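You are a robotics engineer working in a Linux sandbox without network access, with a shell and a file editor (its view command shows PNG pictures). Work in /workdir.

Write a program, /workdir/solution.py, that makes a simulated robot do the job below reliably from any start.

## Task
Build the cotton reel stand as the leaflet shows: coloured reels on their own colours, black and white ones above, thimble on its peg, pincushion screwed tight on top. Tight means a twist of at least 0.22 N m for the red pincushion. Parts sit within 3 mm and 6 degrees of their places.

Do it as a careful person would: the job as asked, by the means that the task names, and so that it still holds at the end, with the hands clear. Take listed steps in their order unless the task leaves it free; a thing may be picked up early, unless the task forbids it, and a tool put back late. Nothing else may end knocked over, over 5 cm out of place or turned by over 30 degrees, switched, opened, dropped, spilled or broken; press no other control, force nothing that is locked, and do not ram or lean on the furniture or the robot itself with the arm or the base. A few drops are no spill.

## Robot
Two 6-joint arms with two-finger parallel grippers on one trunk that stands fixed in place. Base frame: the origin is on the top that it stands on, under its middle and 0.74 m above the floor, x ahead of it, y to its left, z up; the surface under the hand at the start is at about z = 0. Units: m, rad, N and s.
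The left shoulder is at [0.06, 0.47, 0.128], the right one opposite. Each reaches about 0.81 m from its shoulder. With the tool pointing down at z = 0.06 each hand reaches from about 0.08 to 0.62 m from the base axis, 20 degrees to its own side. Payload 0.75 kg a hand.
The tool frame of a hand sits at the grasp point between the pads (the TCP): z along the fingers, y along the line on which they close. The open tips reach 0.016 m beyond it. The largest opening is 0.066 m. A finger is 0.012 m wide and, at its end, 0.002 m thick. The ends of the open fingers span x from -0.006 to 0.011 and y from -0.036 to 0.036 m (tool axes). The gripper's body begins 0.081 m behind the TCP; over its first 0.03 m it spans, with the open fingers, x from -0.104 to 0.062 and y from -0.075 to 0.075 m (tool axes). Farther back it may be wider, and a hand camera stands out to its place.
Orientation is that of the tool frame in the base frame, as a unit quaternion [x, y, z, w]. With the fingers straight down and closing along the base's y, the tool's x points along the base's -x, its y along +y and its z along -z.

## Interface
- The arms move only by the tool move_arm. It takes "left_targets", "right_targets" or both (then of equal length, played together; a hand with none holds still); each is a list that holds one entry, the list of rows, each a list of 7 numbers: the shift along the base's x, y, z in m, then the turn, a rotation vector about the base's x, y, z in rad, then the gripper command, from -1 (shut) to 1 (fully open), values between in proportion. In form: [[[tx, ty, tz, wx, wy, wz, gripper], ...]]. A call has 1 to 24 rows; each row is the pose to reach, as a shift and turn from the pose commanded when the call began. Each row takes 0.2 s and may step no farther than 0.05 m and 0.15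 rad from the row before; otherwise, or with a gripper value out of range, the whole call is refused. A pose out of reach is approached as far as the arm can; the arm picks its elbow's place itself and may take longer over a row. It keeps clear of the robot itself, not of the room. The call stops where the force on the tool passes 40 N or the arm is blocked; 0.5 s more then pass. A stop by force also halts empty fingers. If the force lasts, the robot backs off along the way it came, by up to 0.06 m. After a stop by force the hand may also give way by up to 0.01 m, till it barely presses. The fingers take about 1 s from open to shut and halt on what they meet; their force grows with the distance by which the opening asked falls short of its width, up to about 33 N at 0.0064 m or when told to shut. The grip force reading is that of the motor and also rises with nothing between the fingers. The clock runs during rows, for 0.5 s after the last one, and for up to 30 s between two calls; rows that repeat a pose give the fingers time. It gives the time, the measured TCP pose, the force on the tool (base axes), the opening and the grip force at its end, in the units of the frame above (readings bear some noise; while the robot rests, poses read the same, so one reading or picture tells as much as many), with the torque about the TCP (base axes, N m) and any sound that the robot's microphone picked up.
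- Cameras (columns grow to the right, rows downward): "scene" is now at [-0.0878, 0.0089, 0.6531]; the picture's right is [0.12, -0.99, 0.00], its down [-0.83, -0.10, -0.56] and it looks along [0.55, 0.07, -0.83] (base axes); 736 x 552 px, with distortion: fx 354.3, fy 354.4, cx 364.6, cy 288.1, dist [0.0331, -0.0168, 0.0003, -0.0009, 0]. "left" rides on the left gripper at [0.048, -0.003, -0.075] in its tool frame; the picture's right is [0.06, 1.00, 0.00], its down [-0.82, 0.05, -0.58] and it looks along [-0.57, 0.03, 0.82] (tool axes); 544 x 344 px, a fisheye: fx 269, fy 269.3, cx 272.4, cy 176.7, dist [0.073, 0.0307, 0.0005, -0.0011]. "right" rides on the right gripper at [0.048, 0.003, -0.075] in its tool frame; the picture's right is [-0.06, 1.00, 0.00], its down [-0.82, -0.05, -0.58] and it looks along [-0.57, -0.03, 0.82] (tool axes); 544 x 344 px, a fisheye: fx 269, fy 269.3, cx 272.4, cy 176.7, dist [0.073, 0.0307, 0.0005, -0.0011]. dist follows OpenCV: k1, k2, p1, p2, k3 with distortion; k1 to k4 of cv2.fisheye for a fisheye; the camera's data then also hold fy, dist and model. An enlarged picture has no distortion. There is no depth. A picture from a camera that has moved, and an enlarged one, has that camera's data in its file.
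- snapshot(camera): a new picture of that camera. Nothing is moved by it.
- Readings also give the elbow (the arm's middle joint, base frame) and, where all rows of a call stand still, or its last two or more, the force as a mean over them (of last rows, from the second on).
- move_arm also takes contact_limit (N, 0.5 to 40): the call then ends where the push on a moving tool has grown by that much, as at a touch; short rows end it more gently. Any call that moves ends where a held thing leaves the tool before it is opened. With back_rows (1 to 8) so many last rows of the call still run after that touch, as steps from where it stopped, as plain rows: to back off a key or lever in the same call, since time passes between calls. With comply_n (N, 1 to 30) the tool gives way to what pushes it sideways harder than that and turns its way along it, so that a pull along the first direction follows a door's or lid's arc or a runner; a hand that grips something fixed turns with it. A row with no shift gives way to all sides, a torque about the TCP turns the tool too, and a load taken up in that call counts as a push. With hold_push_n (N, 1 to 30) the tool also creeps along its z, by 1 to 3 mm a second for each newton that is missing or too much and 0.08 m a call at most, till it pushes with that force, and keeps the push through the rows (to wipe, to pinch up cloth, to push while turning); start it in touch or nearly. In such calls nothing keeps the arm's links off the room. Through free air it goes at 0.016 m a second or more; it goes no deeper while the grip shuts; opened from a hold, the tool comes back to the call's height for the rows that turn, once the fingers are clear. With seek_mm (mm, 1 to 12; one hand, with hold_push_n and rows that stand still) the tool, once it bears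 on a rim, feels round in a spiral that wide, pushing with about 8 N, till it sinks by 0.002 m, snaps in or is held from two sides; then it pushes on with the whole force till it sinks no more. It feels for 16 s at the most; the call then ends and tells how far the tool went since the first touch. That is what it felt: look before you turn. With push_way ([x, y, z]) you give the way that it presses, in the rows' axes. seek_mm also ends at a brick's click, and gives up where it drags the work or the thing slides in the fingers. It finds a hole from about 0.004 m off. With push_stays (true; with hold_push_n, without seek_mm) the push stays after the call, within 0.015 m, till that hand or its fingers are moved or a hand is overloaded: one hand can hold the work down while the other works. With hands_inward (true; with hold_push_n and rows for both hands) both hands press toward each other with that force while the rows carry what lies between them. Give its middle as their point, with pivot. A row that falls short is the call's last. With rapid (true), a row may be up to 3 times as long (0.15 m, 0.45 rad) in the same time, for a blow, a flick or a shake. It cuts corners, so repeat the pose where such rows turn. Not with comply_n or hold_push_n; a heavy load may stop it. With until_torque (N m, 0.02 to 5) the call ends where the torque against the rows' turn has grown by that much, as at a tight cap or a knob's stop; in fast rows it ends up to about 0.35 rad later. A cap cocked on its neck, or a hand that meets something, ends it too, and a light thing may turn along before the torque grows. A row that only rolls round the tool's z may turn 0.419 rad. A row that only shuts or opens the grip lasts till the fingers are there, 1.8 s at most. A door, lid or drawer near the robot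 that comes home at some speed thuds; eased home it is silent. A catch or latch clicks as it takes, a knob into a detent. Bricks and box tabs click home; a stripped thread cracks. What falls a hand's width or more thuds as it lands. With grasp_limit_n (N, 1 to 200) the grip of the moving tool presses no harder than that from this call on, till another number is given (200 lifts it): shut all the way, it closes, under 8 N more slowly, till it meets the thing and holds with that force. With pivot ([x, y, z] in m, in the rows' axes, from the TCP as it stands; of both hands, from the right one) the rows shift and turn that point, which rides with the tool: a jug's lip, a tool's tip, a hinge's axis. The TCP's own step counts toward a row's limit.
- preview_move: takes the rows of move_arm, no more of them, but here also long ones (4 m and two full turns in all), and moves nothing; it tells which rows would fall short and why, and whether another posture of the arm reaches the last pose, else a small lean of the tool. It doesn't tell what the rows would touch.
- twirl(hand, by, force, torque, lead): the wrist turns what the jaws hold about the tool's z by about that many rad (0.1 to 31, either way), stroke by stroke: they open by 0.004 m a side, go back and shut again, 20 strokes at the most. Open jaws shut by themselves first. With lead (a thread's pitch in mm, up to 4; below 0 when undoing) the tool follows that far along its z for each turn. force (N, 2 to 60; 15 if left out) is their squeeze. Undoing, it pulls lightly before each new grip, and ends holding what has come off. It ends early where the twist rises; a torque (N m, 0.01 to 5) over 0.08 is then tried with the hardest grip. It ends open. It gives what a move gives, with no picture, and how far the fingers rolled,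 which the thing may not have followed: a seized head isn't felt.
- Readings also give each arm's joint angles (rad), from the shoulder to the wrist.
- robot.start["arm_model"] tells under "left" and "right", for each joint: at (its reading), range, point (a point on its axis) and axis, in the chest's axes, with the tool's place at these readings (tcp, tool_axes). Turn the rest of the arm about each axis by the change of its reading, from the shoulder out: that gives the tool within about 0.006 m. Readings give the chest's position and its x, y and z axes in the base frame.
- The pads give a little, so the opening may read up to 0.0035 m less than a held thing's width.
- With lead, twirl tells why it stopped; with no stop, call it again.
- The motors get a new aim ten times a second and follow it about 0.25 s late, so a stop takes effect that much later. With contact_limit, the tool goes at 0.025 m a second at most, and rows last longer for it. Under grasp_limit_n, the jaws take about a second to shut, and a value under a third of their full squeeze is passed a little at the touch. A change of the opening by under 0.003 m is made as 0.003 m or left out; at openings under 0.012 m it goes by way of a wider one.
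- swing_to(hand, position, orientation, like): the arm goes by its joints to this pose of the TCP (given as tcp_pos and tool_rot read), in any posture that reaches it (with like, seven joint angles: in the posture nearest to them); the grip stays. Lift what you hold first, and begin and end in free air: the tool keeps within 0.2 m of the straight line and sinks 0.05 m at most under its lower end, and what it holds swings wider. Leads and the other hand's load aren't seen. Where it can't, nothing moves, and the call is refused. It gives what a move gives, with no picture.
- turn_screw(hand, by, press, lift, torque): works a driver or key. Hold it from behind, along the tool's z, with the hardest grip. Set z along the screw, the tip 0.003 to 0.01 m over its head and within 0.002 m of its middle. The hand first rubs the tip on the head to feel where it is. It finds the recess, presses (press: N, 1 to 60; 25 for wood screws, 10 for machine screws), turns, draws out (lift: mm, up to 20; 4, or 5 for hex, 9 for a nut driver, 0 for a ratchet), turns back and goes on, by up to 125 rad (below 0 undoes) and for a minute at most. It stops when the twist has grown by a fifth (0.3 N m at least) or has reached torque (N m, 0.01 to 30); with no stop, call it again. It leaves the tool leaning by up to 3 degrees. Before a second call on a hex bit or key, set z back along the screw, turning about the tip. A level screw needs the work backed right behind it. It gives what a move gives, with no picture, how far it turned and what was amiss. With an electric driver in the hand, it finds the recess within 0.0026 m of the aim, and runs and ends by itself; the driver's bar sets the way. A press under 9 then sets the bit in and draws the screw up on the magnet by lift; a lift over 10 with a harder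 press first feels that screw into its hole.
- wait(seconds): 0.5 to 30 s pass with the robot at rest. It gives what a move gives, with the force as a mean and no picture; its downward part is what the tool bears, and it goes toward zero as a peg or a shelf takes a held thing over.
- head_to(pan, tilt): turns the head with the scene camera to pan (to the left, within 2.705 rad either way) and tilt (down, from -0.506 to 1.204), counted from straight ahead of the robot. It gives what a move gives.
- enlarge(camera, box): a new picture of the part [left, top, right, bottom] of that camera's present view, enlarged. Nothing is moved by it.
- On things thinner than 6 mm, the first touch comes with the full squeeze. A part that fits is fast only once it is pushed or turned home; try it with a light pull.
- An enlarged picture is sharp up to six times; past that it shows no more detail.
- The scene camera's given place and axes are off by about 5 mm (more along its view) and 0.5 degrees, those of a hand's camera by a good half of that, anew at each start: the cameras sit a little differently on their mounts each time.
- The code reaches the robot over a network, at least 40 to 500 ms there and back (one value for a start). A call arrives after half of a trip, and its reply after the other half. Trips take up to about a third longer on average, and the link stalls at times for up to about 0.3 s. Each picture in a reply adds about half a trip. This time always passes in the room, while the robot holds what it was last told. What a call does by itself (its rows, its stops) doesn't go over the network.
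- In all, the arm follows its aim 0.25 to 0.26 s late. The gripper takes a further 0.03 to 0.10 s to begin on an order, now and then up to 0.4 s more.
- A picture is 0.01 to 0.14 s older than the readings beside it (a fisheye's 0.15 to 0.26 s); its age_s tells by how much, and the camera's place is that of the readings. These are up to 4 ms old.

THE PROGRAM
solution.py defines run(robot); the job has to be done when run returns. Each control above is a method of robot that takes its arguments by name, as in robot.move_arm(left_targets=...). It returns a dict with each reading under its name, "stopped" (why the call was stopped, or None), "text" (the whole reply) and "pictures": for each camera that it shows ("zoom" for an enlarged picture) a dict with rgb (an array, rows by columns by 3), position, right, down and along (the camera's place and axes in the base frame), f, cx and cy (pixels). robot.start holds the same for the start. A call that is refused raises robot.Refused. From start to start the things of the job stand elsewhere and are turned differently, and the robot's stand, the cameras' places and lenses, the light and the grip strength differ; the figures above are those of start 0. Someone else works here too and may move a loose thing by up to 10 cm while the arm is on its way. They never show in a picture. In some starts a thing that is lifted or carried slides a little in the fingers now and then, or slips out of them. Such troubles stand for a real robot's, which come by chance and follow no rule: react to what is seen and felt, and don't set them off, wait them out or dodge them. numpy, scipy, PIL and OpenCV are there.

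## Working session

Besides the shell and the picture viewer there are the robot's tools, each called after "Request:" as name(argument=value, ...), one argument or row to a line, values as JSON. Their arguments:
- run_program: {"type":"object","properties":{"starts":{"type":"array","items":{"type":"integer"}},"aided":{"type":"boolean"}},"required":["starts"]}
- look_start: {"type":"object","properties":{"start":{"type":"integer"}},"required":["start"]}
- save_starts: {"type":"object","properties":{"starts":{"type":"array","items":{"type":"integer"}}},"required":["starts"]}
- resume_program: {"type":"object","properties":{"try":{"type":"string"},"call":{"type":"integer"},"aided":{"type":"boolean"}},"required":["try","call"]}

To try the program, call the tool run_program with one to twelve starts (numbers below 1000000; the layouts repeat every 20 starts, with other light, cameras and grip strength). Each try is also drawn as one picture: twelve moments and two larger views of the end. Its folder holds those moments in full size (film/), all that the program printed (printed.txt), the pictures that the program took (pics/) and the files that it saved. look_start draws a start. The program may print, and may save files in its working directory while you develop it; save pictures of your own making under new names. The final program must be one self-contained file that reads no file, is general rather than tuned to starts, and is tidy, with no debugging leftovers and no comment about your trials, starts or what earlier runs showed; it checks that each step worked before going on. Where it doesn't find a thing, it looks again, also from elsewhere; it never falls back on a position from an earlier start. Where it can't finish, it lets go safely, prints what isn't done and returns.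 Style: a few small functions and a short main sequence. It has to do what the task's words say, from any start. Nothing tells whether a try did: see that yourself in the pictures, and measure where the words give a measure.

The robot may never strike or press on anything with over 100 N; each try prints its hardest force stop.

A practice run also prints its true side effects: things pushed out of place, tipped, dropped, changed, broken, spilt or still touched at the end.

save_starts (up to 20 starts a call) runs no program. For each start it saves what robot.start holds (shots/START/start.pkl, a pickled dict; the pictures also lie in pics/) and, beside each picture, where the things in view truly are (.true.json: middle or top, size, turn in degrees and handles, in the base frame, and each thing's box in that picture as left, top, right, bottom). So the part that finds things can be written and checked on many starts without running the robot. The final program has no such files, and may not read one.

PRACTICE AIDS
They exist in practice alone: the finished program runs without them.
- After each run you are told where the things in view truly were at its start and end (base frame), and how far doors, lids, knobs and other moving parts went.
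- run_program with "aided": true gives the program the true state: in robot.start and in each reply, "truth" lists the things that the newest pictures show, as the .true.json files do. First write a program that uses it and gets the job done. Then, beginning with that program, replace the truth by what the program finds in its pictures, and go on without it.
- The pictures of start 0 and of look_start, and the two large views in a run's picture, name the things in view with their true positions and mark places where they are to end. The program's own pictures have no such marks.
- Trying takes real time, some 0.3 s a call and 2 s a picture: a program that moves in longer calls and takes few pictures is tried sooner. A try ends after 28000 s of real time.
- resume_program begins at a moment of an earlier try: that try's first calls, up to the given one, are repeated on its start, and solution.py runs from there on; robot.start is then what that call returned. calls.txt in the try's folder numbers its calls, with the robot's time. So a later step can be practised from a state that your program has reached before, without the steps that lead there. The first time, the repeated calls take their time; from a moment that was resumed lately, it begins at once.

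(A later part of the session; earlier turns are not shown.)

```bash
cd /workdir; cat dev/arm.py dev/parts.py
```

```text
from survey import *


# ---------------------------------------------------------------- the arms

WIDEST = 0.066
FINGER_CORNERS = np.array([[0.0105, -0.0005, 0.016], [-0.001, -0.0005, 0.016], [0.0105, 0.003, 0.016],
                           [-0.006, -0.001, -0.055], [0.02, 0.02, -0.034], [0, 0.03, -0.055], [0.022, 0.06, -0.04]])
KEEP_OFF_BASE = np.array([[0, 0.018, -0.065, 0.185], [0, -0.018, -0.065, 0.185],
                          [-0.13, 0, -0.165, 0.135], [0, 0, 0, 0.145]])
KEEP_OFF_TRUNK = np.array([[-0.013, 0, -0.075, 0.184]])


class Trouble(Exception):
    """A step didn't go as planned."""


class Friction:
    """Kalman filter for how far each joint trails its aim: a bias, and some play against the way it last moved."""

    def __init__(self, chain):
        self.chain = chain
        play = np.array([0.0025, 0.011, 0.005, 0.0015, 0.0025, 0.0015])
        self.state, self.cover = np.r_[np.zeros(6), play], np.diag(np.r_[np.full(6, 0.015), 0.25 * play] ** 2)

    def slopes(self, q, way):
        reach = np.linalg.norm((self.chain.forward(q)[:3, 3] - self.chain.shoulder)[:2])
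        return np.c_[np.eye(6), np.diag(way * np.array([1, 0.2 + 1.9 * reach, 1, 1, 1, 1]))]

    def lead(self, q, way):
        return self.slopes(q, way) @ self.state

    def update(self, start, q, way, lead, moved):
        spread = np.linalg.pinv(self.chain.jacobian(q)) * np.repeat([0.0004, 0.002], 3)
        wobble = spread @ spread.T * min(abs(q - start).max() / 0.01, 1)
        self.cover[:6, :6] += wobble + np.eye(6) * (0.0006 + 0.01 * min(abs(q - start).max(), 1)) ** 2
        H, noise = self.slopes(q, way), wobble / 2 + np.diag(np.where(moved, 0.0007, 1) ** 2)
        gain = self.cover @ H.T @ np.linalg.inv(H @ self.cover @ H.T + noise)
        self.state = self.state + gain @ (lead - H @ self.state)
        self.cover = self.cover - gain @ H @ self.cover


class Arm:
    """Moves an arm in true poses, making up for its calibration and for the friction of its joints."""

    def __init__(self, robot, hand):
        self.robot, self.hand, self.chain = robot, hand, Chain(robot.start, hand)
        self.calibration = Calibration(self.chain)
        self.take(robot.start)
        self.aim, self.opening, self.load, self.parked = self.joints, WIDEST, None, False
        self.friction, self.way, self.shunned, self.adrift = Friction(self.chain), np.zeros(6), [], True
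        self.low = np.maximum(self.chain.limits[:, 0] + 0.12, [-2.2, -2, 0.5, -2.2, 0.25, -4])
        self.high = np.minimum(self.chain.limits[:, 1] - 0.1, [2.2, 2, 4, 2.2, 4, 4])

    def take(self, reply):
        coarse = np.array(reply[self.hand + '_joint angles'])[JOINTS]
        miss = reply[self.hand + '_tcp_pos'] - self.chain.forward(coarse)[:3, 3]
        self.joints = coarse + np.linalg.pinv(self.chain.jacobian(coarse)[:3]) @ miss
        self.width, self.reply = reply[self.hand + '_gripper_width'], reply

    def tool(self, q=None):
        q = self.joints if q is None else q
        return self.calibration.correction(q) @ self.chain.forward(q)

    def held(self):
        return self.tool() @ self.load.pose

    def twist(self):
        """The clockwise torque that the hand exerts about the vertical, as its last joint feels it."""
        along = self.chain.forward(self.joints)[:3, 2]
        return np.dot(self.reply[self.hand + '_torque'], along) / along[2]

    def joints_for(self, T):
        q, ideal = self.posture(T), self.chain.solve(T)
        for _ in range(2):
            q = q + (ideal - self.chain.solve(self.tool(q)) + np.pi) % (2 * np.pi) - np.pi
        return q

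    def posture(self, T):
        """A quick estimate of joints_for, good enough for planning."""
        state = self.calibration.state
        return self.chain.solve(pose(T[:3, 3] - state[15:], T[:3, :3])) - state[6:12]

    def leeway(self, q):
        """How much farther the hand is from the arm's base and from the trunk than the robot insists on."""
        T = self.chain.forward(q)
        return min((np.linalg.norm(apply(T, spheres[:, :3]) - middle, axis=1) - spheres[:, 3]).min() for spheres, middle in
                   ((KEEP_OFF_BASE, [*self.chain.shoulder[:2], 0.04]), (KEEP_OFF_TRUNK, [0.006, 0, -0.044])))

    def allows(self, q):
        in_range = np.all(q > self.low) and np.all(q < self.high)
        return in_range and self.leeway(q) > 0 and all(abs(q - other).max() > 0.15 for other in self.shunned)

    def body(self, q, spheres):
        """The given spheres of the hand and some along the forearm, in the base frame, at a posture."""
        state = self.calibration.state
        T, points, _ = self.chain.links(q + state[6:12])
        middles = np.r_[apply(T, spheres[:, :3]), np.linspace(points[2], points[4], 8)] + state[15:]
        return np.c_[middles, np.r_[spheres[:, 3], np.full(8, 0.04)]]

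    def send(self, aims, **options):
        """Play joint aims as rows. Says whether they ran to their end rather than to a stop on torque."""
        for first in range(0, len(aims), 20):
            start, some = self.chain.forward(self.aim), aims[first:first + 20]
            rows = [[*gap(self.chain.forward(q), start).tolist(), 2 * self.opening / WIDEST - 1] for q in some]
            reply = self.robot.move_arm(**{self.hand + '_targets': [rows]}, **options)
            self.take(reply)
            self.aim = some[-1]
            if reply['stopped']:
                self.aim, self.adrift = self.joints, True
                if 'torque grew' in reply['stopped']:
                    return False
                raise Trouble(f"the {self.hand} arm was stopped: {reply['stopped']}")
            if 'out of reach' in reply['text']:
                self.fall_short(aims[-1])
        return True

    def fall_short(self, q):
        self.shunned.append(q)
        self.aim, self.adrift = self.joints, True
        raise Trouble(f'the {self.hand} arm fell short')

    def pin_aim(self):
        """Rows are shifts from the robot's own aim. That isn't known at first or after a stop, so set it outright."""
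        aim = self.joints + self.friction.lead(self.joints, 0)
        T = self.chain.forward(aim)
        with contextlib.suppress(self.robot.Refused):
            self.take(self.robot.swing_to(hand=self.hand, position=T[:3, 3].tolist(), like=np.insert(aim, 2, 0).tolist(),
                                          orientation=Rotation.from_matrix(T[:3, :3]).as_quat().tolist()))
            self.aim, self.adrift = aim, False
        log('  pin', self.adrift, mm(gap(self.chain.forward(self.joints), T))) # dev

    def follow(self, goals, pace=1.0, free=True, **options):
        """Go through joint postures. In free air, learn how far each joint trails its aim."""
        if free and self.adrift:
            self.pin_aim()
        aims, q, start, way = [self.aim], self.joints, self.joints, self.way
        for goal in goals:
            moves = abs(goal - q) > 0.0007
            way, q = np.where(moves, np.sign(goal - q), way), np.where(moves, goal, q)
            aim = np.where(moves, goal + self.friction.lead(goal, way), aims[-1])
            steps = [gap(self.chain.forward(a + (aim - aims[-1]) / 4), self.chain.forward(a))
                     for a in np.linspace(aims[-1], aim, 4, endpoint=False)]
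            size = 4 * (np.linalg.norm(np.reshape(steps, (4, 2, 3)), axis=2) / [0.045, 0.135]).max() / pace
            aims += list(np.linspace(aims[-1], aim, int(size) + 2)[1:])
        self.way = way
        if not self.send(aims[1:] + aims[-1:], **options):
            return False
        if free:
            miss = gap(self.chain.forward(self.joints), self.chain.forward(q))
            if np.linalg.norm(miss[:3]) > 0.008: log('   miss', mm(miss)) # dev
            if np.linalg.norm(miss[:3]) > 0.035 or np.linalg.norm(miss[3:]) > 0.2:
                self.send(aims[::-1])
                self.fall_short(q)
            self.friction.update(start, self.joints, way, self.aim - self.joints, q != start)
        return True

    def line(self, T, step=0.02, free=True):
        """Go straight to pose T, gently at both ends."""
        start = self.tool()
        twist = gap(T, start)
        length = max(np.linalg.norm(twist[:3]), 0.2 * np.linalg.norm(twist[3:]), 1e-6)
        marks = np.linspace(0.001, length - 0.002, int(length / step) + 2) if length > 0.005 else []
        self.follow([self.joints_for(nudged(start, twist * s / length)) for s in [*marks, length]], free=free)

    def settle(self, T, point, within):
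        """Shift sideways, by the light joints, till a point that rides with the tool is where pose T would have it."""
        for _ in range(4):
            now = apply(self.tool(), point)
            miss = (apply(T, point) - now)[:2]
            if np.linalg.norm(miss) < within:
                break
            share = np.array([0.4, 0, 0, 1, 1, 0])
            slopes = self.chain.jacobian(self.joints, now)[:2] * share
            self.follow([self.joints + share * (np.linalg.pinv(slopes, 0.1) @ miss)])

    def grip(self, opening, **options):
        self.opening = float(min(opening, WIDEST))
        self.send([self.aim], **options)

    def look(self):
        """A calibrated picture from the hand's camera, with the fingers masked."""
        view = View(self.robot.snapshot(camera=self.hand)['pictures'][self.hand])
        view.joints = self.joints
        view.eye = self.calibration.eye(view)
        for side in (-1, 1):
            corners = apply(self.tool(), (FINGER_CORNERS + [0, self.width / 2, 0]) * [1, side, 1])
            view.covers.append(cv2.convexHull(view.pixels(corners).astype(np.float32))[:, 0])
        return view


def pointing(position, yaw, pitch):
    """A tool pose with the fingers down, leaning by pitch so that they point toward yaw."""
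    return pose(position, turned(UP * yaw) @ turned([0, np.pi - pitch, 0]))
from kin import *


# ---------------------------------------------------------------- the kit

WOOD, RIM, PAPER = (165, 130, 85), (205, 165, 110), (205, 200, 185)
MAHOGANY, CHERRY, HOLE, BRASS = (105, 58, 48), (155, 88, 48), (40, 22, 14), (120, 75, 25)
GOLD, SILVER, STEEL, CRIMSON, CUP = (225, 185, 80), (200, 200, 200), (135, 125, 118), (140, 30, 55), (95, 60, 30)
THREADS = {'yellow': (223, 195, 60), 'green': (80, 155, 65), 'teal': (58, 180, 165), 'blue': (62, 87, 177),
           'purple': (140, 77, 166), 'pink': (224, 152, 170), 'red': (210, 55, 57), 'orange': (223, 130, 60),
           'white': (227, 222, 215), 'black': (60, 58, 56)}
SPOTS = {colour: 0.074 * np.array([np.cos(k * np.pi / 4), np.sin(k * np.pi / 4)])
         for k, colour in enumerate(list(THREADS)[:8])}
TIER_PEGS = [(0.026, 0.026), (-0.026, 0.026), (-0.026, -0.026), (0.026, -0.026)]
THIMBLE_PEG = (0, -0.12)
FOOT_TOP, PEG_TOP, WASHER_TOP, ROD_TOP, THREAD = 0.022, 0.054, 0.163, 0.174, 0.004


class Kind(Shape):
    """A sort of thing. face: radius and height of its clearest circle; grip: the height at which it is held;
    pad: where that point then lies in the tool frame; floor: the height of its top, if things can lie on it."""

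    def __init__(self, name, colour, radius, height, face=None, grip=0.0):
        super().__init__()
        self.name, self.colour, self.radius, self.height, self.face, self.grip = name, colour, radius, height, face, grip
        self.width, self.flips, self.rests, self.pad = 2 * radius, False, [pose()], np.array([0.004, 0, 0.008])
        self.floor = None

    def coloured(self, r, z, spread):
        """Say where its colour shows best and how much that varies."""
        angle = np.arange(12) * np.pi / 6
        self.patch, self.colour_spread = np.c_[r * np.cos(angle), r * np.sin(angle), np.full(12, z)], spread

    def topples(self, flips):
        """Say that it can lie on its side, and whether its two ends are alike."""
        self.flips = flips
        self.rests.append(pose([-self.height / 2, 0, self.width / 2], [0, np.pi / 2, 0]))

    @cached_property
    def turns(self):
        """The turns that leave it as it is."""
        spins = [pose(turn=UP * spin) for spin in np.radians(range(0, 360, 90 if self.square else 15))]
        return spins + [pose(UP * self.height, [0, np.pi, 0]) @ spin for spin in spins if self.flips]

    def outline(self, eye):
        if not self.flips or eye[2] > self.height / 2:
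            return super().outline(eye)
        rows = super().outline(eye * [1, 1, -1] + UP * self.height) * ([1, 1, -1] * 3 + [1, 1, 1])
        rows[:, 2] += self.height
        return rows


def make_foot():
    foot = Kind('foot', MAHOGANY, 0.1, PEG_TOP)
    foot.floor = FOOT_TOP
    for colour, at in SPOTS.items():
        foot.ring(0.0184, FOOT_TOP, THREADS[colour], MAHOGANY, at, 28)
        foot.side((0.003, 0.025), (0.003, 0.046), at=at, count=4)
        foot.solid(0.003, 0, PEG_TOP - 0.002, at)
    foot.side((0.003, 0.155), (0.003, 0.171), count=8)
    foot.solid(0.098, 0, FOOT_TOP - 0.0005)
    foot.solid(0.0056, 0, 0.149)
    foot.solid(0.003, 0, ROD_TOP)
    foot.solid(0.024, 0, 0.02, THIMBLE_PEG)
    foot.solid(0.006, 0, 0.038, THIMBLE_PEG)
    return foot


def make_reel(colour):
    label = np.array(THREADS[colour])
    reel = Kind(colour + ' reel', label, 0.016, 0.042, (0.0138, 0.042), 0.024)
    reel.coloured(0.009, 0.042, 0.2)
    reel.ring(0.0138, 0.042, label, RIM)
    reel.ring(0.0158, 0.042, RIM, WOOD)
    reel.ring(0.0042, 0.042, RIM if colour == 'black' else HOLE, label, count=16)
    reel.ring(0.0158, 0.0388, RIM, 0.6 * label)
    reel.ring(0.015, 0.0032, 0.6 * label, RIM)
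    reel.side((0.015, 0.007), (0.015, 0.034), 0.6 * label, WOOD, count=10)
    reel.solid(0.0158, 0.0388, 0.042)
    reel.solid(0.015, 0, 0.042)
    reel.solid(0.0158, 0, 0.0032)
    reel.topples(flips=True)
    return reel


def make_pillar(name, height):
    pillar = Kind(name, MAHOGANY, 0.0135, height, (0.0062, height), height - 0.015)
    pillar.coloured(0.006, height / 3, 0.5)
    pillar.ring(0.00615, height, HOLE, MAHOGANY, count=24)
    pillar.ring(0.0134, height)
    pillar.ring(0.0134, 0, MAHOGANY, WOOD)
    for low, high in (((0.0134, 0.01), (0.0134, 0.09)), ((0.011, 0.3), (0.0131, 0.45)), ((0.0131, 0.47), (0.0131, 0.53)),
                      ((0.0131, 0.55), (0.011, 0.7)), ((0.0134, 0.91), (0.0134, 0.99))):
        pillar.side(np.multiply(low, (1, height)), np.multiply(high, (1, height)), MAHOGANY, WOOD, count=4)
    for r, low, high in ((0.0134, 0, 0.1), (0.0105, 0, 1), (0.0128, 0.42, 0.58), (0.0134, 0.9, 1)):
        pillar.solid(r, low * height, high * height)
    pillar.topples(flips=True)
    return pillar


def make_tier():
    tier = Kind('tier', CHERRY, 0.056, 0.04, (0.0553, 0.0085), 0.021)
    tier.width, tier.square, tier.floor = 0.027, True, 0.008
    tier.coloured(0.045, 0.008, 0.5)
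    tier.ring(0.0553, 0.0085, count=60)
    tier.ring(0.0133, 0.0237, count=30)
    tier.side((0.0134, 0.01), (0.0134, 0.022), count=5)
    tier.solid(0.0133, 0, 0.0237)
    tier.solid(0.0555, 0, 0.008)
    corners = np.c_[np.sign(TIER_PEGS) * 0.00426, np.full(4, 0.024)]
    for at, a, b in zip(TIER_PEGS, corners, np.roll(corners, 1, axis=0)):
        tier.line(0.85 * a + 0.15 * b, 0.15 * a + 0.85 * b, unit(-(a + b) * [1, 1, 0]), HOLE, CHERRY, 5)
        tier.side((0.003, 0.011), (0.003, 0.034), BRASS, CHERRY, at)
        tier.solid(0.003, 0, 0.038, at)
    return tier


def make_washer():
    washer = Kind('washer', GOLD, 0.017, 0.009, (0.016, 0.009), 0.0105)
    washer.coloured(0.01, 0.009, 0.5)
    washer.ring(0.0034, 0.009, HOLE, GOLD, count=24)
    washer.ring(0.016, 0.009, count=48)
    washer.ring(0.017, 0.001, BRASS, WOOD)
    washer.solid(0.017, 0.001, 0.008)
    washer.topples(flips=True)
    return washer


def make_thimble():
    thimble = Kind('thimble', SILVER, 0.0095, 0.024, (0.006, 0.024), 0.0115)
    thimble.width, thimble.pad[2] = 0.018, 0.0115
    thimble.coloured(0.003, 0.024, 0.35)
    thimble.ring(0.006, 0.024, SILVER, STEEL)
    thimble.side((0.009, 0.005), (0.0082, 0.018), STEEL, WOOD, count=4)
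    thimble.solid(0.0085, 0, 0.02)
    thimble.solid(0.006, 0, 0.024)
    thimble.topples(flips=False)
    return thimble


def make_cushion():
    cushion = Kind('pincushion', CRIMSON, 0.024, 0.042, (0.024, 0.024), 0.017)
    cushion.pad[0] = 0
    cushion.coloured(0.012, 0.034, 0.3)
    cushion.ring(0.024, 0.02, CRIMSON, CUP, count=48)
    cushion.ring(0.024, 0.009, CUP, WOOD)
    cushion.side((0.024, 0.011), (0.024, 0.018), CUP, WOOD, count=3)
    angles = np.linspace(0.1, 1.2, 10)
    dome = np.c_[0.024 * np.cos(angles), 0.02 + 0.022 * np.sin(angles)]
    for low, high in zip(dome, dome[1:]):
        cushion.side(low, (low + high) / 2, CRIMSON, WOOD, count=2)
        cushion.solid(high[0] - 0.001, 0.02, high[1])
    cushion.solid(0.024, 0.009, 0.02)
    cushion.solid(0.012, 0, 0.01)
    cushion.topples(flips=False)
    return cushion


def make_leaflet():
    leaflet = Kind('leaflet', PAPER, 0.1, 0.26)
    corners = np.array([[0, 0.211, 0.003], [0, -0.211, 0.003], [0.152, -0.211, 0.264], [0.152, 0.211, 0.264]])
    for a, b in zip(corners, np.roll(corners, 1, axis=0)):
        leaflet.line(a, b, unit(corners.mean(axis=0) - (a + b) / 2), PAPER, WOOD, 30)
    for z in np.arange(0.03, 0.28, 0.035):
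        for y in np.linspace(-0.18, 0.18, 10):
            leaflet.solid(0.04, 0, z, (0.58 * z + 0.03, y))
    return leaflet


FOOT, LEAFLET, TIER, WASHER = make_foot(), make_leaflet(), make_tier(), make_washer()
THIMBLE, CUSHION = make_thimble(), make_cushion()
LONG_PILLAR, SHORT_PILLAR = make_pillar('long pillar', 0.068), make_pillar('short pillar', 0.04)
REELS = {colour: make_reel(colour) for colour in THREADS}


class Step:
    """A part's seat on the foot or tier, how far its peg or rod rises above that, and how high it waits to go on."""

    def __init__(self, kind, at, height, tip, base=FOOT):
        self.kind, self.seat, self.rise, self.base = kind, pose([*at, height]), tip - height, base
        self.hover = max(self.rise + (0.028 if base is TIER else 0.015), 0.035)


STEPS = [Step(THIMBLE, THIMBLE_PEG, FOOT_TOP, 0.038), Step(LONG_PILLAR, (0, 0), FOOT_TOP, ROD_TOP),
         *[Step(REELS[colour], at, FOOT_TOP, PEG_TOP) for colour, at in SPOTS.items()],
         Step(TIER, (0, 0), 0.09, ROD_TOP), Step(SHORT_PILLAR, (0, 0), 0.114, ROD_TOP),
         *[Step(REELS[colour], at, 0.008, 0.04, TIER) for colour, at in zip(['black', 'white'] * 2, TIER_PEGS)],
         Step(WASHER, (0, 0), 0.154, ROD_TOP), Step(CUSHION, (0, 0), WASHER_TOP + THREAD, ROD_TOP)]
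```

```bash
cd /workdir; ls runs | tail -12; grep -n "== step 10" -A75 runs/031_start68/log.txt | cut -c1-170 | head -120
```

```text
030_start58
030_start59
031_start61
031_start62
031_start63
031_start64
031_start68
031_start69
031_start70
031_start72
031_start76
031_start77
80: 257 == step 103 call 136
81- 269 survey foot [0.65, 0.65] [-0.1 -0.   0.  -0.  -0.   0. ]
82- 272   on seat? 0.05 3.83
83- 272 found gre 0.65 tea 0.65 blu 0.62 pur 0.63 pin 0.46 red 0.61 ora 0.59 tie 0.62 sho 0.55 bla 0.60 whi 0.59 bla 0.61 whi 0.57 was 0.62 pin 0.50
84- 272 survey 15 missing [] k030
85- 272 == step 3 call 150
86- 272 pick green reel right 28
87- 278    miss [-3.4 -2.5 -9.6 -1.2 -0.2  0.2]
88- 279 sight green reel right 0.70 [-3.5  2.9 -0.8  0.1 -0.1  0. ] k031
89- 283   at [ 0.1 -0.1  0.7  0.1  0.   0. ] width 30.40 22.90
90- 293  watch 0.63 [ 0.1  0.   0.  -0.   0.  -0. ] k032
91- 294   load 0.71 0.71 [-0.6  1.4 -0.9  0.7 -0.4 -0.4] w 30.40 
92- 295   stand 0.52 [-0.6  0.4  0.4 -0.1 -0.1 -0.4] k033
93- 299   over [-0.  -0.1  3.6 -0.2  0.1  0. ]
94- 302   down [ 1.1  0.8  1.4  0.2 -0.2 -0.5] [0.7 2.7 3.2]
95- 305   down [ 1.   2.   0.6  0.5 -0.2 -0.4] [0.2 2.7 2.3]
96- 306   load 0.71 0.71 [-1.4 -0.1 -0.2 -0.4 -3.6  0.2] w 30.40 
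97- 306   seat [ 1.8  2.7  0.5  3.3 -2.5 -0.5]
98- 310   check 0.77 [ 2.4  2.7 -1.4 -0.4 -0.5  0. ] open 56.00 k034
99- 311 == step 4 call 174
100- 311 pick teal reel right 20
101- 314 sight teal reel right 0.71 [ 1.2  0.9 -1.2 -0.1 -0.1  0. ] k035
102- 318   at [ 0.5  0.8 -0.6  0.2 -0.1  0.2] width 29.40 22.10
103- 328  watch 0.60 [ 0.   0.   0.  -0.  -0.   0.1] k036
104- 329   load 0.72 0.72 [-0.8  1.1  0.1  0.5 -0.4 -0.2] w 29.40 
105- 329   stand 0.56 [-1.4  0.6 -0.4  0.  -0.1 -0. ] k037
106- 332   over [-0.4  0.   4.8  0.1  0.   0.1]
107- 334   down [-0.7  1.   0.5  0.   0.3  0.4] [ 0.9 -0.3  2.5]
108- 337   down [-0.6  1.4  0.5 -0.   0.1 -0. ] [1.2 0.8 2.2]
109- 338   load 0.75 0.75 [-0.2  0.2 -0.5 -0.1 -0.1  0. ] w 29.40 
110- 338   seat [-0.9  1.4  0.1  0.   0.2 -0. ]
111- 343   check 0.71 [-0.8  1.1 -1.   0.  -0.7  0. ] open 56.00 k038
112- 344 == step 5 call 194
113- 344 pick blue reel left 20
114- 350 sight blue reel left 0.67 [ 1.3 -1.  -1.4 -0.  -0.  -0. ] k039
115- 354   at [ 0.8  0.1 -0.9  0.1 -0.1  0. ] width 30.30 22.80
116- 362  watch 0.61 [ 0. -0.  0. -0.  0. -0.] k040
117- 364   load 0.75 0.75 [-1.3  0.1 -1.1 -0.1 -0.3  0. ] w 30.30 
118- 364   stand 0.61 [-0.4 -0.2 -0.1  0.  -0.1  0. ] k041
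119- 368   over [ 0.1  0.2  1.8  0.2  0.  -0.1]
120- 370   down [ 1.1 -0.5  1.1 -0.1 -0.3 -0. ] [ 1.1 -0.3  1.5]
121- 374   down [ 1.9 -1.1  1.8 -0.3 -0.4  0.1] [ 0.1 -1.2  2.9]
122- 375   load 0.74 0.74 [-0.5 -0.4  0.3  0.2 -3.4 -0.1] w 30.10 
123- 375   seat [ 1.8 -1.8  0.7 -3.4 -1.9  0.1]
124- 378    miss [ 0.1  0.2 -9.9  0.6  0.2 -0.2]
125- 378   check 0.74 [ 1.7 -2.  -1.4 -0.1 -0.1  0. ] open 56.00 k042
126- 378 == step 6 call 215
127- 379 pick purple reel left 20
128- 382 sight purple reel left 0.71 [ 2.1 -1.4 -1.3 -0.  -0.  -0. ] k043
129- 386   at [ 0.2  0.4 -0.4  0.  -0.  -0.2] width 30.40 22.80
130- 394  watch 0.59 [-0.  0.  0. -0. -0. -0.] k044
131- 395   load 0.69 0.69 [-0.4 -0.  -1.5 -0.  -0.1  0. ] w 30.40 
132- 395   stand 0.60 [-0.  -0.2 -0.3  0.  -0.   0.1] k045
133- 398   over [-0.1  0.4  3.3  0.4 -0.  -0. ]
134- 401   down [ 0.3 -0.5  0.4  0.1  0.   0.1] [1.2 0.7 2.5]
135- 405   down [ 0.5 -1.   0.8 -0.   0.1  0.1] [ 0.2 -2.   3.4]
136- 406   load 0.75 0.75 [-0.8 -0.1  0.1  0.1 -2.1 -0. ] w 30.30 
137- 406   seat [ 0.7 -1.7 -0.  -1.9 -0.9  0.1]
138- 411    miss [-0.1  0.5 -8.2  0.9  0.4 -0. ]
139- 412   check 0.76 [ 0.5 -1.1 -1.1 -0.1 -0.2 -0. ] open 56.00 k046
140- 413 == step 7 call 235
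141- 414 pick pink reel left 20
142- 416 sight pink reel left 0.53 [ 0.7 -1.4 -0.8 -0.  -0.  -0. ] k047
143- 421   at [-1.1 -0.1 -2.2  0.2 -0.   0.1] width 30.40 22.90
144- 429  watch 0.60 [-0.1  0.1  0.   0.   0.   0.1] k048
145- 430   load 0.62 0.62 [-1.  -0.1 -0.4 -0.  -0.5  0. ] w 30.40 
146- 430   stand 0.61 [ 0.1  0.1 -0.4 -0.1 -0.  -0.3] k049
147- 436   over [-0.6  0.8  0.7  0.2  0.2  0. ]
148- 440   down [ 0.2 -0.1  0.4 -0.1 -0.   0. ] [ 0.8 -1.6  2.5]
149- 445   down [ 0.6 -1.   2.6 -0.4 -0.2 -0.1] [ 1.2 -1.6  3.1]
150- 452   load 0.63 0.63 [-0.2  0.3  0.2  0.2 -0.  -0.1] w 30.10 
151- 452   seat [ 2.  -2.  -0.6 -0.9 -0.2 -0.2]
152- 456    miss [-1.1  1.2 -8.   1.   0.5  0.2]
153- 457   check 0.58 [ 1.4 -2.2 -1.1 -0.1 -0.1  0. ] open 50.00 k050
154- 458 == step 8 call 261
155- 458 pick red reel left 20
--
181: 538 == step 10 call 303
182- 538 pick tier right 10
183- 541 sight tier right 0.59 [ 0.2 -2.   0.2 -0.1 -0.1  0.1] k059
184- 546   at [-0.   0.1  0.1 -0.1 -0.  -0.4] width 26.00 22.80
185- 555  watch 0.52 [ 0.1  0.   0.  -0.   0.   0.1] k060
186- 557   load 0.60 0.60 [-0.1  1.4 -0.   0.8  0.  -0.3] w 26.00 
187- 557   stand 0.65 [ 1.4 -0.7 -0.4  0.  -0.   0.5] k061
188- 563   over [ 0.2 -0.1  6.7  0.1 -0.2  0. ]
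189- 568   down [ 1.3  1.8 21.3  2.3 -1.2 -0.3] [-1.7 -0.6 22.4]
190- 576  watch 0.52 [ 0.  0.  0. -0. -0.  0.] k062
191- 577   load 0.61 0.61 [ 0.3 -0.3 -0.6  0.3  2.4  0.4] w 26.00 
192- 578   stand 0.65 [ 1.6 -0.7 -0.5  0.  -0.   0.5] k063
193- 581   over [ 0.2  0.3  3.9  0.2 -0.1 -0.3]
194- 588   down [ 0.9  1.2 22.1  2.2 -1.  -0.3] [-0.3 -2.6 24.2]
195- 596  watch 0.52 [ 0.  0.  0. -0. -0. -0.] k064
196- 598   load 0.62 0.62 [0.3 0.1 0.2 0.2 1.  0.3] w 26.00 
197- 598   stand 0.64 [ 1.6 -0.7 -0.5  0.  -0.   0.4] k065
198- 602   over [-0.4  0.2  4.6  0.  -0.   0.4]
199- 607   down [ 0.9  1.7 21.7  2.6 -1.1 -0.5] [-2.  -3.5 25.7]
200- 618  watch 0.52 [-0.   0.1  0.  -0.   0.   0. ] k066
201- 620   load 0.61 0.61 [ 0.4 -0.2  0.1  0.2  0.9  0.1] w 26.00 
202- 620   stand 0.68 [ 1.5 -0.8 -0.5  0.  -0.   0.5] k067
203- 623   over [-0.   0.   5.7  0.1  0.1  0. ]
204- 629   down [ 0.9  1.4 21.6  2.3 -1.1 -0.6] [-1.8 -3.5 23.4]
205- 640  watch 0.52 [ 0.1  0.   0.  -0.  -0.   0. ] k068
206- 641   load 0.62 0.62 [-0.1 -0.1 -0.5  0.   0.4  0.1] w 26.00 
207- 641   stand 0.68 [ 1.5 -0.7 -0.5  0.  -0.   0.4] k069
208- 644   over [ 0.   0.1  4.5  0.2 -0.1  0.3]
209- 650   down [ 0.9  1.4 22.   2.5 -1.  -0.6] [-0.4 -2.2 24.1]
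210- 658  watch 0.52 [ 0.   0.1  0.  -0.   0.   0. ] k070
211- 659   load 0.62 0.62 [ 0.4 -0.3  0.4  0.   0.5  0.1] w 26.00 
212- 660   stand 0.62 [ 1.7 -0.7 -0.5  0.  -0.   0.4] k071
213- 664   over [ 0.1 -0.   3.2  0.   0.2  0.1]
214- 670   down [ 1.4  1.6 21.7  2.3 -1.1 -0.3] [-1.8 -3.8 26.2]
215- 679  watch 0.52 [-0.   0.1  0.  -0.  -0.   0. ] k072
216- 681   load 0.63 0.63 [-0.   0.5 -0.2  0.1  0.9  0.2] w 26.00 
217- 681   stand 0.67 [ 1.5 -0.6 -0.5  0.  -0.   0.4] k073
218- 684   over [ 0.1 -0.1  4.3  0.  -0.  -0. ]
219- 691   down [ 1.5  2.  21.8  2.4 -1.1 -0.6] [-2.4 -4.3 23.1]
220- 699  watch 0.52 [ 0.  0.  0. -0.  0. -0.] k074
221- 701   load 0.63 0.63 [-0.1 -0.3 -0.3  0.   0.3  0.1] w 26.00 
222- 701   stand 0.60 [ 1.6 -0.6 -0.5  0.  -0.   0.4] k075
223- 706   over [ 0.1 -0.1  4.5  0.3 -0.   0.1]
```

```bash
cd /workdir; sed -n 60,80p runs/031_start68/log.txt | cut -c1-150; echo ...; grep -n "TROUBLE\|== step" runs/031_start68/log.txt | cut -c1-150 | tail -40; tail -75 runs/031_start68/log.txt | cut -c1-150
```

```text
 196   check 0.47 [-2.3  1.5  0.5 -0.5 -0.7  0. ] open 51.00 k024
 196 == step 2 call 113
 196 pick yellow reel right 20
 197  route 39 1
 202 sight yellow reel right 0.56 [-2.7  2.1 -0.8  0.1 -0.1  0. ] k025
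 206   at [-0.2 -1.  -1.1 -0.3 -0.1  0.2] width 30.40 22.70
 208    miss [-0.7 -2.4 -9.6 -1.2 -0.   0.2]
 215  watch 0.67 [ 0. -0. -0. -0. -0. -0.] k026
 216   load 0.69 0.69 [-1.3  1.1 -0.3  0.8 -0.2 -0.3] w 30.40 
 216   stand 0.56 [-0.1  0.6 -0.6 -0.1 -0.1  0.1] k027
 219   over [ 0.4  0.5  5.2 -0.1 -0.2  0.1]
 222   down [-0.2  0.9  0.4  0.2  0.2 -0. ] [0.4 1.5 2.7]
 224   down [ 0.3  1.3  0.2 -0.1 -0.2 -0.1] [-0.2  1.2  4.8]
 226   load 0.67 0.67 [ 0.3  0.  -0.3 -0.1 -0.2  0. ] w 30.40 
 226   seat [ 0.1  1.  -0.6  0.1 -0.2 -0.1]
 229   check 0.68 [ 0.3  0.8 -1.2 -0.2 -0.6 -0. ] open 56.00 k028
 229 == step 3 call 133
 245 pick green reel left 20
 257 sight green reel left 0.03 [ 5.6 -0.3 -0.   0.   0.  -0. ] k029
 257 TROUBLE Trouble('the green reel is not where it was') call 136
 257 == step 103 call 136
...
329:1130 == step 310 call 571
337:1170 == step 10 call 596
387:1416 == step 11 call 674
408:1589 TROUBLE Trouble('the short pillar is held askew') call 701
409:1589 == step 111 call 701
420:1654 == step 11 call 730
421:1667 TROUBLE Trouble('the short pillar cannot be brought to its place') call 730
422:1667 == step 211 call 730
427:1687 == step 11 call 745
428:1700 TROUBLE Trouble('the short pillar cannot be brought to its place') call 745
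429:1700 == step 311 call 745
434:1717 == step 11 call 757
435:1731 TROUBLE Trouble('the short pillar cannot be brought to its place') call 757
436:1731 == step 411 call 757
441:1748 == step 11 call 769
442:1762 TROUBLE Trouble('the short pillar cannot be brought to its place') call 769
443:1762 == step 511 call 769
448:1787 == step 11 call 781
449:1800 TROUBLE Trouble('the short pillar cannot be brought to its place') call 781
450:1800 == step 611 call 781
452:1821 TROUBLE Trouble('the stand was not found') call 793
453:1821 == step 711 call 793
455:1832 TROUBLE Trouble('the stand was not found') call 805
456:1832 == step 811 call 805
458:1842 TROUBLE Trouble('the stand was not found') call 817
459:1842 == step 111 call 817
461:1853 TROUBLE Trouble('the stand was not found') call 829
462:1853 == step 211 call 829
464:1863 TROUBLE Trouble('the stand was not found') call 841
465:1863 == step 311 call 841
467:1872 TROUBLE Trouble('the stand was not found') call 853
468:1872 == step 411 call 853
470:1880 TROUBLE Trouble('the stand was not found') call 865
471:1880 == step 511 call 865
473:1889 TROUBLE Trouble('the stand was not found') call 877
474:1889 == step 611 call 877
476:1897 TROUBLE Trouble('the stand was not found') call 889
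477:1897 == step 711 call 889
479:1906 TROUBLE Trouble('the stand was not found') call 901
480:1906 == step 811 call 901
1561   load 0.06 0.30 [-16.8  -0.6  -6.2  -0.1   2.    0.1] w 24.40 k140
1561   seat [ 2.   2.  17.7  0.4 -0.9 -1.2]
1589 TROUBLE Trouble('the short pillar is held askew') call 701
1589 == step 111 call 701
1609    miss [ -3.6 -17.5  -1.3  -0.9   0.6  -3.5]
1620 survey foot [0.14, 0.43] [ 32.3  -4.6  -0.   -0.   -0.  -19.6]
1621 found bla 0.61 whi 0.58 bla 0.60 whi 0.58 was 0.62 pin 0.50
1621 survey 6 missing [] k141
1637   load 0.43 0.52 [-2.2  1.   1.8  0.6 -6.3 -0.5] w 24.40 k142
1645   load 0.57 0.65 [ 0.3 -0.4 -0.1 -0.1  0.3  0.1] w 24.40 
1648    miss [ 1.2  2.7  7.8  0.5 -0.2 -0.3]
1649   over [ 0.   0.5  5.1  0.5 -0.2 -0.1]
1650   put down [ 0.1 -0.1 -0.6  0.1  0.1  0.1]
1653   check 0.73 [-0.   0.  -0.5  0.3  0.1  0. ] open 35.00 k143
1654 == step 11 call 730
1667 TROUBLE Trouble('the short pillar cannot be brought to its place') call 730
1667 == step 211 call 730
1686 survey foot [0.18, 0.52] [-0.   0.  -0.  -0.  -0.  -0.1]
1687   on seat? 0.00 0.81
1687 found sho 0.58 bla 0.61 whi 0.58 bla 0.60 whi 0.59 was 0.62 pin 0.50
1687 survey 7 missing [] k144
1687 == step 11 call 745
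1700 TROUBLE Trouble('the short pillar cannot be brought to its place') call 745
1700 == step 311 call 745
1716 survey foot [0.15, 0.49] [-0.1  0.  -0.  -0.  -0.   0. ]
1717   on seat? 0.00 0.40
1717 found sho 0.58 bla 0.61 whi 0.58 bla 0.60 whi 0.58 was 0.62 pin 0.51
1717 survey 7 missing [] k145
1717 == step 11 call 757
1731 TROUBLE Trouble('the short pillar cannot be brought to its place') call 757
1731 == step 411 call 757
1747 survey foot [0.18, 0.49] [ 0.  0. -0. -0. -0. -0.]
1748   on seat? 0.00 0.18
1748 found sho 0.58 bla 0.61 whi 0.58 bla 0.60 whi 0.57 was 0.62 pin 0.50
1748 survey 7 missing [] k146
1748 == step 11 call 769
1762 TROUBLE Trouble('the short pillar cannot be brought to its place') call 769
1762 == step 511 call 769
1779 survey foot [0.0, 0.53] [ 0.4 -0.1 -0.  -0.  -0.  -0.2]
1779   on seat? 0.00 0.94
1787 found whi 0.58 pin 0.50
1787 survey 7 missing [] k147
1787 == step 11 call 781
1800 TROUBLE Trouble('the short pillar cannot be brought to its place') call 781
1800 == step 611 call 781
1821 survey foot [0.0, 0.0] [ 0.  0.  0.  0.  0. -0.]
1821 TROUBLE Trouble('the stand was not found') call 793
1821 == step 711 call 793
1832 survey foot [0.0, 0.0] [ 0.  0.  0.  0.  0. -0.]
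1832 TROUBLE Trouble('the stand was not found') call 805
1832 == step 811 call 805
1842 survey foot [0.0, 0.0] [ 0.  0.  0.  0.  0. -0.]
1842 TROUBLE Trouble('the stand was not found') call 817
1842 == step 111 call 817
1853 survey foot [0.0, 0.0] [ 0.  0.  0.  0.  0. -0.]
1853 TROUBLE Trouble('the stand was not found') call 829
1853 == step 211 call 829
1863 survey foot [0.0, 0.0] [ 0.  0.  0.  0.  0. -0.]
1863 TROUBLE Trouble('the stand was not found') call 841
1863 == step 311 call 841
1872 survey foot [0.0, 0.0] [ 0.  0.  0.  0.  0. -0.]
1872 TROUBLE Trouble('the stand was not found') call 853
1872 == step 411 call 853
1880 survey foot [0.0, 0.0] [ 0.  0.  0.  0.  0. -0.]
1880 TROUBLE Trouble('the stand was not found') call 865
1880 == step 511 call 865
1889 survey foot [0.0, 0.0] [ 0.  0.  0.  0.  0. -0.]
1889 TROUBLE Trouble('the stand was not found') call 877
1889 == step 611 call 877
1897 survey foot [0.0, 0.0] [ 0.  0.  0.  0.  0. -0.]
1897 TROUBLE Trouble('the stand was not found') call 889
1897 == step 711 call 889
1906 survey foot [0.0, 0.0] [ 0.  0.  0.  0.  0. -0.]
1906 TROUBLE Trouble('the stand was not found') call 901
1906 == step 811 call 901
```

```bash
cd /workdir; sed -n 322,408p runs/031_start68/log.txt | cut -c1-130; ls runs/031_start68 | grep "k1[34]" | grep jpg | tr '\n' ' '; ls runs/031_start68/pics | tail -5; tail -30 runs/031_start68/calls.txt | cut -c1-150 | head -8
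```

```text
1099   down [ 0.1  0.6 21.9  2.3 -1.2 -0.1] [-1.8 -3.5 23.7]
1109  watch 0.52 [ 0.  0.  0. -0. -0.  0.] k113
1111   load 0.62 0.62 [0.3 0.3 0.1 0.  0.  0.1] w 26.00 
1111   stand 0.65 [ 1.5 -0.6 -0.5  0.  -0.   0.4] k114
1117   over [ 0.2 -0.9  4.3 -0.3 -0.1  0.2]
1124   down [ 1.8  1.2 21.6  2.2 -1.4 -0.7] [-2.3 -2.5 26.9]
1130 TROUBLE Trouble('the tier does not go on') call 571
1130 == step 310 call 571
1149 survey foot [0.57, 0.57] [ 0. -0. -0. -0. -0.  0.]
1150 found sho 0.58 bla 0.61 whi 0.58 bla 0.59 whi 0.57 was 0.61 pin 0.51
1150 survey 7 missing [] k115
1161   load 0.56 0.64 [ 0.5 -0.1 -0.3  0.2  0.8  0.1] w 26.00 
1166   over [-0.4 -0.3  3.9 -0.   0.1 -0.1]
1167   put down [ 0.2  0.6  0.5  0.2 -0.  -0.1]
1170   check 0.61 [ 7.8  1.1  0.   0.1 -0.3  1. ] open 51.00 k116
1170 == step 10 call 596
1171 pick tier right 10
1173 sight tier right 0.63 [ 0.5 -0.2  0.2  0.  -0.1 -0.1] k117
1177   at [-0.3 -0.1 -0.8 -0.3  0.2 -0. ] width 26.00 22.60
1185  watch 0.52 [ 0.   0.1  0.  -0.  -0.  -0. ] k118
1186   load 0.60 0.60 [-0.4  1.2  0.7  0.5  0.2 -0.4] w 26.00 
1187   stand 0.61 [ 1.5 -0.6 -0.4  0.  -0.   0.4] k119
1190   over [ 0.2  0.1  6.3 -0.2 -0.2  0.1]
1195   down [ 1.1  1.6 21.7  2.2 -1.1 -0.1] [ 1.3  0.7 15.1]
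1201  watch 0.52 [ 0.  0.  0. -0. -0. -0.] k120
1205   load 0.55 0.63 [ 0.3 -0.1 -0.  -0.3  1.4 -0.5] w 26.00 
1206   stand 0.66 [ 1.6 -0.7 -0.5  0.  -0.   0.4] k121
1210   over [ 0.2 -0.1  4.6  0.3 -0.1 -0.1]
1215   down [ 1.2  1.5 21.5  2.1 -1.2 -0.4] [-2.1 -3.2 22.9]
1222  watch 0.52 [ 0.  0.  0. -0. -0. -0.] k122
1226   load 0.55 0.63 [ 0.2 -0.2 -0.4  0.1  1.1 -0.6] w 25.80 
1227   stand 0.66 [ 1.7 -0.7 -0.5  0.  -0.   0.5] k123
1231   over [ 0.1  0.3  3.8 -0.1 -0.  -0.3]
1237   down [ 0.3  1.1 21.9  2.4 -1.4 -0.1] [-1.9 -3.4 23.8]
1248  watch 0.52 [ 0.  0.  0. -0. -0.  0.] k124
1253   load 0.55 0.63 [ 0.3  0.1 -0.2 -0.1  0.7 -0.6] w 25.80 
1253   stand 0.64 [ 1.4 -0.7 -0.4  0.  -0.   0.4] k125
1258   over [ 0.2  0.2  5.6  0.3 -0.  -0.3]
1264   down [ 0.7  0.8 22.3  2.1 -1.1 -0.2] [-1.7 -4.2 23.3]
1273  watch 0.52 [ 0.1  0.   0.  -0.  -0.   0. ] k126
1278   load 0.56 0.64 [ 0.2 -0.1  0.1 -0.1  0.3 -0.6] w 25.80 
1278   stand 0.64 [ 1.3 -0.7 -0.4  0.  -0.   0.4] k127
1283   over [ 0.3  0.1  4.3  0.3 -0.1 -0.1]
1288   down [ 1.   1.  22.5  2.1 -1.4 -0.3] [-1.2 -3.8 23.8]
1299  watch 0.52 [ 0.1  0.   0.  -0.  -0.  -0. ] k128
1303   load 0.57 0.65 [-0.1  0.2  0.2 -0.1  0.6 -0.5] w 25.80 
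1303   stand 0.65 [ 1.  -0.7 -0.3  0.  -0.   0.4] k129
1312   over [-0.  -0.6  2.3 -0.1  0.   0.1]
1317   down [ 1.2  1.4 22.6  2.3 -1.2 -0.3] [-1.6 -3.1 23.6]
1325  watch 0.52 [ 0.2  0.   0.  -0.  -0.   0. ] k130
1329   load 0.57 0.65 [ 0.6  0.1  0.  -0.2  0.8 -0.6] w 25.80 
1330   stand 0.54 [ 0.4 -0.7 -0.2  0.  -0.   0.5] k131
1335   over [-0.3  0.   4.2 -0.2  0.1  0.1]
1341   down [ 0.8  1.8 23.2  2.7 -1.4 -0.7] [-3.4 -4.4 27.8]
1349  watch 0.50 [ 0.4  0.1  0.  -0.   0.   0.1] k132
1353   load 0.57 0.65 [ 0.1 -0.6 -0.3  0.1  0.9 -0.6] w 25.60 
1353   stand 0.56 [-0.6 -0.5  0.   0.  -0.   0.3] k133
1359   over [-0.2 -0.1  4.2  0.1  0.1 -0.2]
1363   down [-0.4 -0.3  0.9  0.  -0.  -0.3] [0.8 0.9 1.9]
1368   down [-1.6  0.4  3.3 -0.  -0.  -0.2] [-1.8 -1.2  6. ]
1378   down [-1.6  0.6  9.1  0.6  0.  -0.3] [-4.  -5.5 13.5]
1388   down [-1.3  0.6  5.6  0.6 -0.1 -0.1] [-5.2 -5.2  7.8]
1398   load 0.53 0.61 [ 0.4  0.1  0.1  0.6  0.3 -0.2] w 25.60 
1398   seat [-1.3  0.3  3.8  0.5 -0.9  0.1]
1416   check 0.44 [-2.3  0.2  0.7 -0.  -0.1  2.2] open 51.00 k134
1416 == step 11 call 674
1417 pick short pillar right 20
1420 sight short pillar right 0.64 [-0.2 -1.1 -0.2 -0.1 -0.1  0. ] k135
1424   at [-0.3  0.  -1.   0.2  0.1  0.5] width 25.00 22.50
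1434  watch 0.46 [ 1.3 -0.5  0.  -0.  -0.  -0.1] k136
1441   load 0.30 0.57 [ 8.7  1.1 -5.9  0.3 27.  -0.2] w 24.40 k137
1460    miss [-11.2   4.4  -1.1  -0.2   0.9   1.3]
1462  watch 0.34 [ 1.   0.2  0.  -0.   0.   0. ] k138
1468   load 0.52 0.69 [ 0.7  0.2  2.7 -0.3 -4.4  0.3] w 24.40 
1468   stand 0.00 [ 0.  0.  0.  0.  0. -0.] k139
1482    miss [-10.7  13.1   7.5   1.8   0.4   1.5]
1489    miss [-9.9  9.6  6.4  1.1 -0.6  1.8]
1493    miss [-8.1  6.7  4.5  1.2  0.8  0.5]
1502    miss [ 8.8 -7.8 -2.6 -0.9 -0.6 -1. ]
1507    miss [ 7.4 -9.1 -5.7 -1.6 -0.5 -0.6]
1507   over [ 7.4 -9.8 -5.  -1.2 -2.6  0.8]
1521   down [ 3.5 -5.4 -8.3  0.2  0.  -0. ] [-3.9  4.2  7.4]
1533   down [ 4.7 -2.8 -4.6  1.1  0.1 -0.3] [-1.1  6.9 12.5]
1544   down [ 7.3 -4.1  3.5  1.7  0.2 -0.9] [-3.   3.6 17.1]
1561   load 0.06 0.30 [-16.8  -0.6  -6.2  -0.1   2.    0.1] w 24.40 k140
1561   seat [ 2.   2.  17.7  0.4 -0.9 -1.2]
1589 TROUBLE Trouble('the short pillar is held askew') call 701
k130_watch.jpg k131_put_tier.jpg k132_watch.jpg k133_put_tier.jpg k134_check_tier.jpg k135_sight_short_pillar.jpg k136_watch.jpg k137_load_short_pillar.jpg k138_watch.jpg k139_put_short_pillar.jpg k140_load_short_pillar.jpg k141_map.jpg k142_load_short_pillar.jpg k143_check_short_pillar.jpg k144_map.jpg k145_map.jpg k146_map.jpg k147_map.jpg 960_zoom.png
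961_zoom.json
961_zoom.png
962_zoom.json
962_zoom.png
872 1387.6 s enlarge
873 1388.0 s enlarge
874 1388.4 s enlarge
875 1388.8 s enlarge
876 1389.2 s enlarge
877 1389.6 s enlarge
878 1390.5 s enlarge
879 1390.9 s enlarge
```

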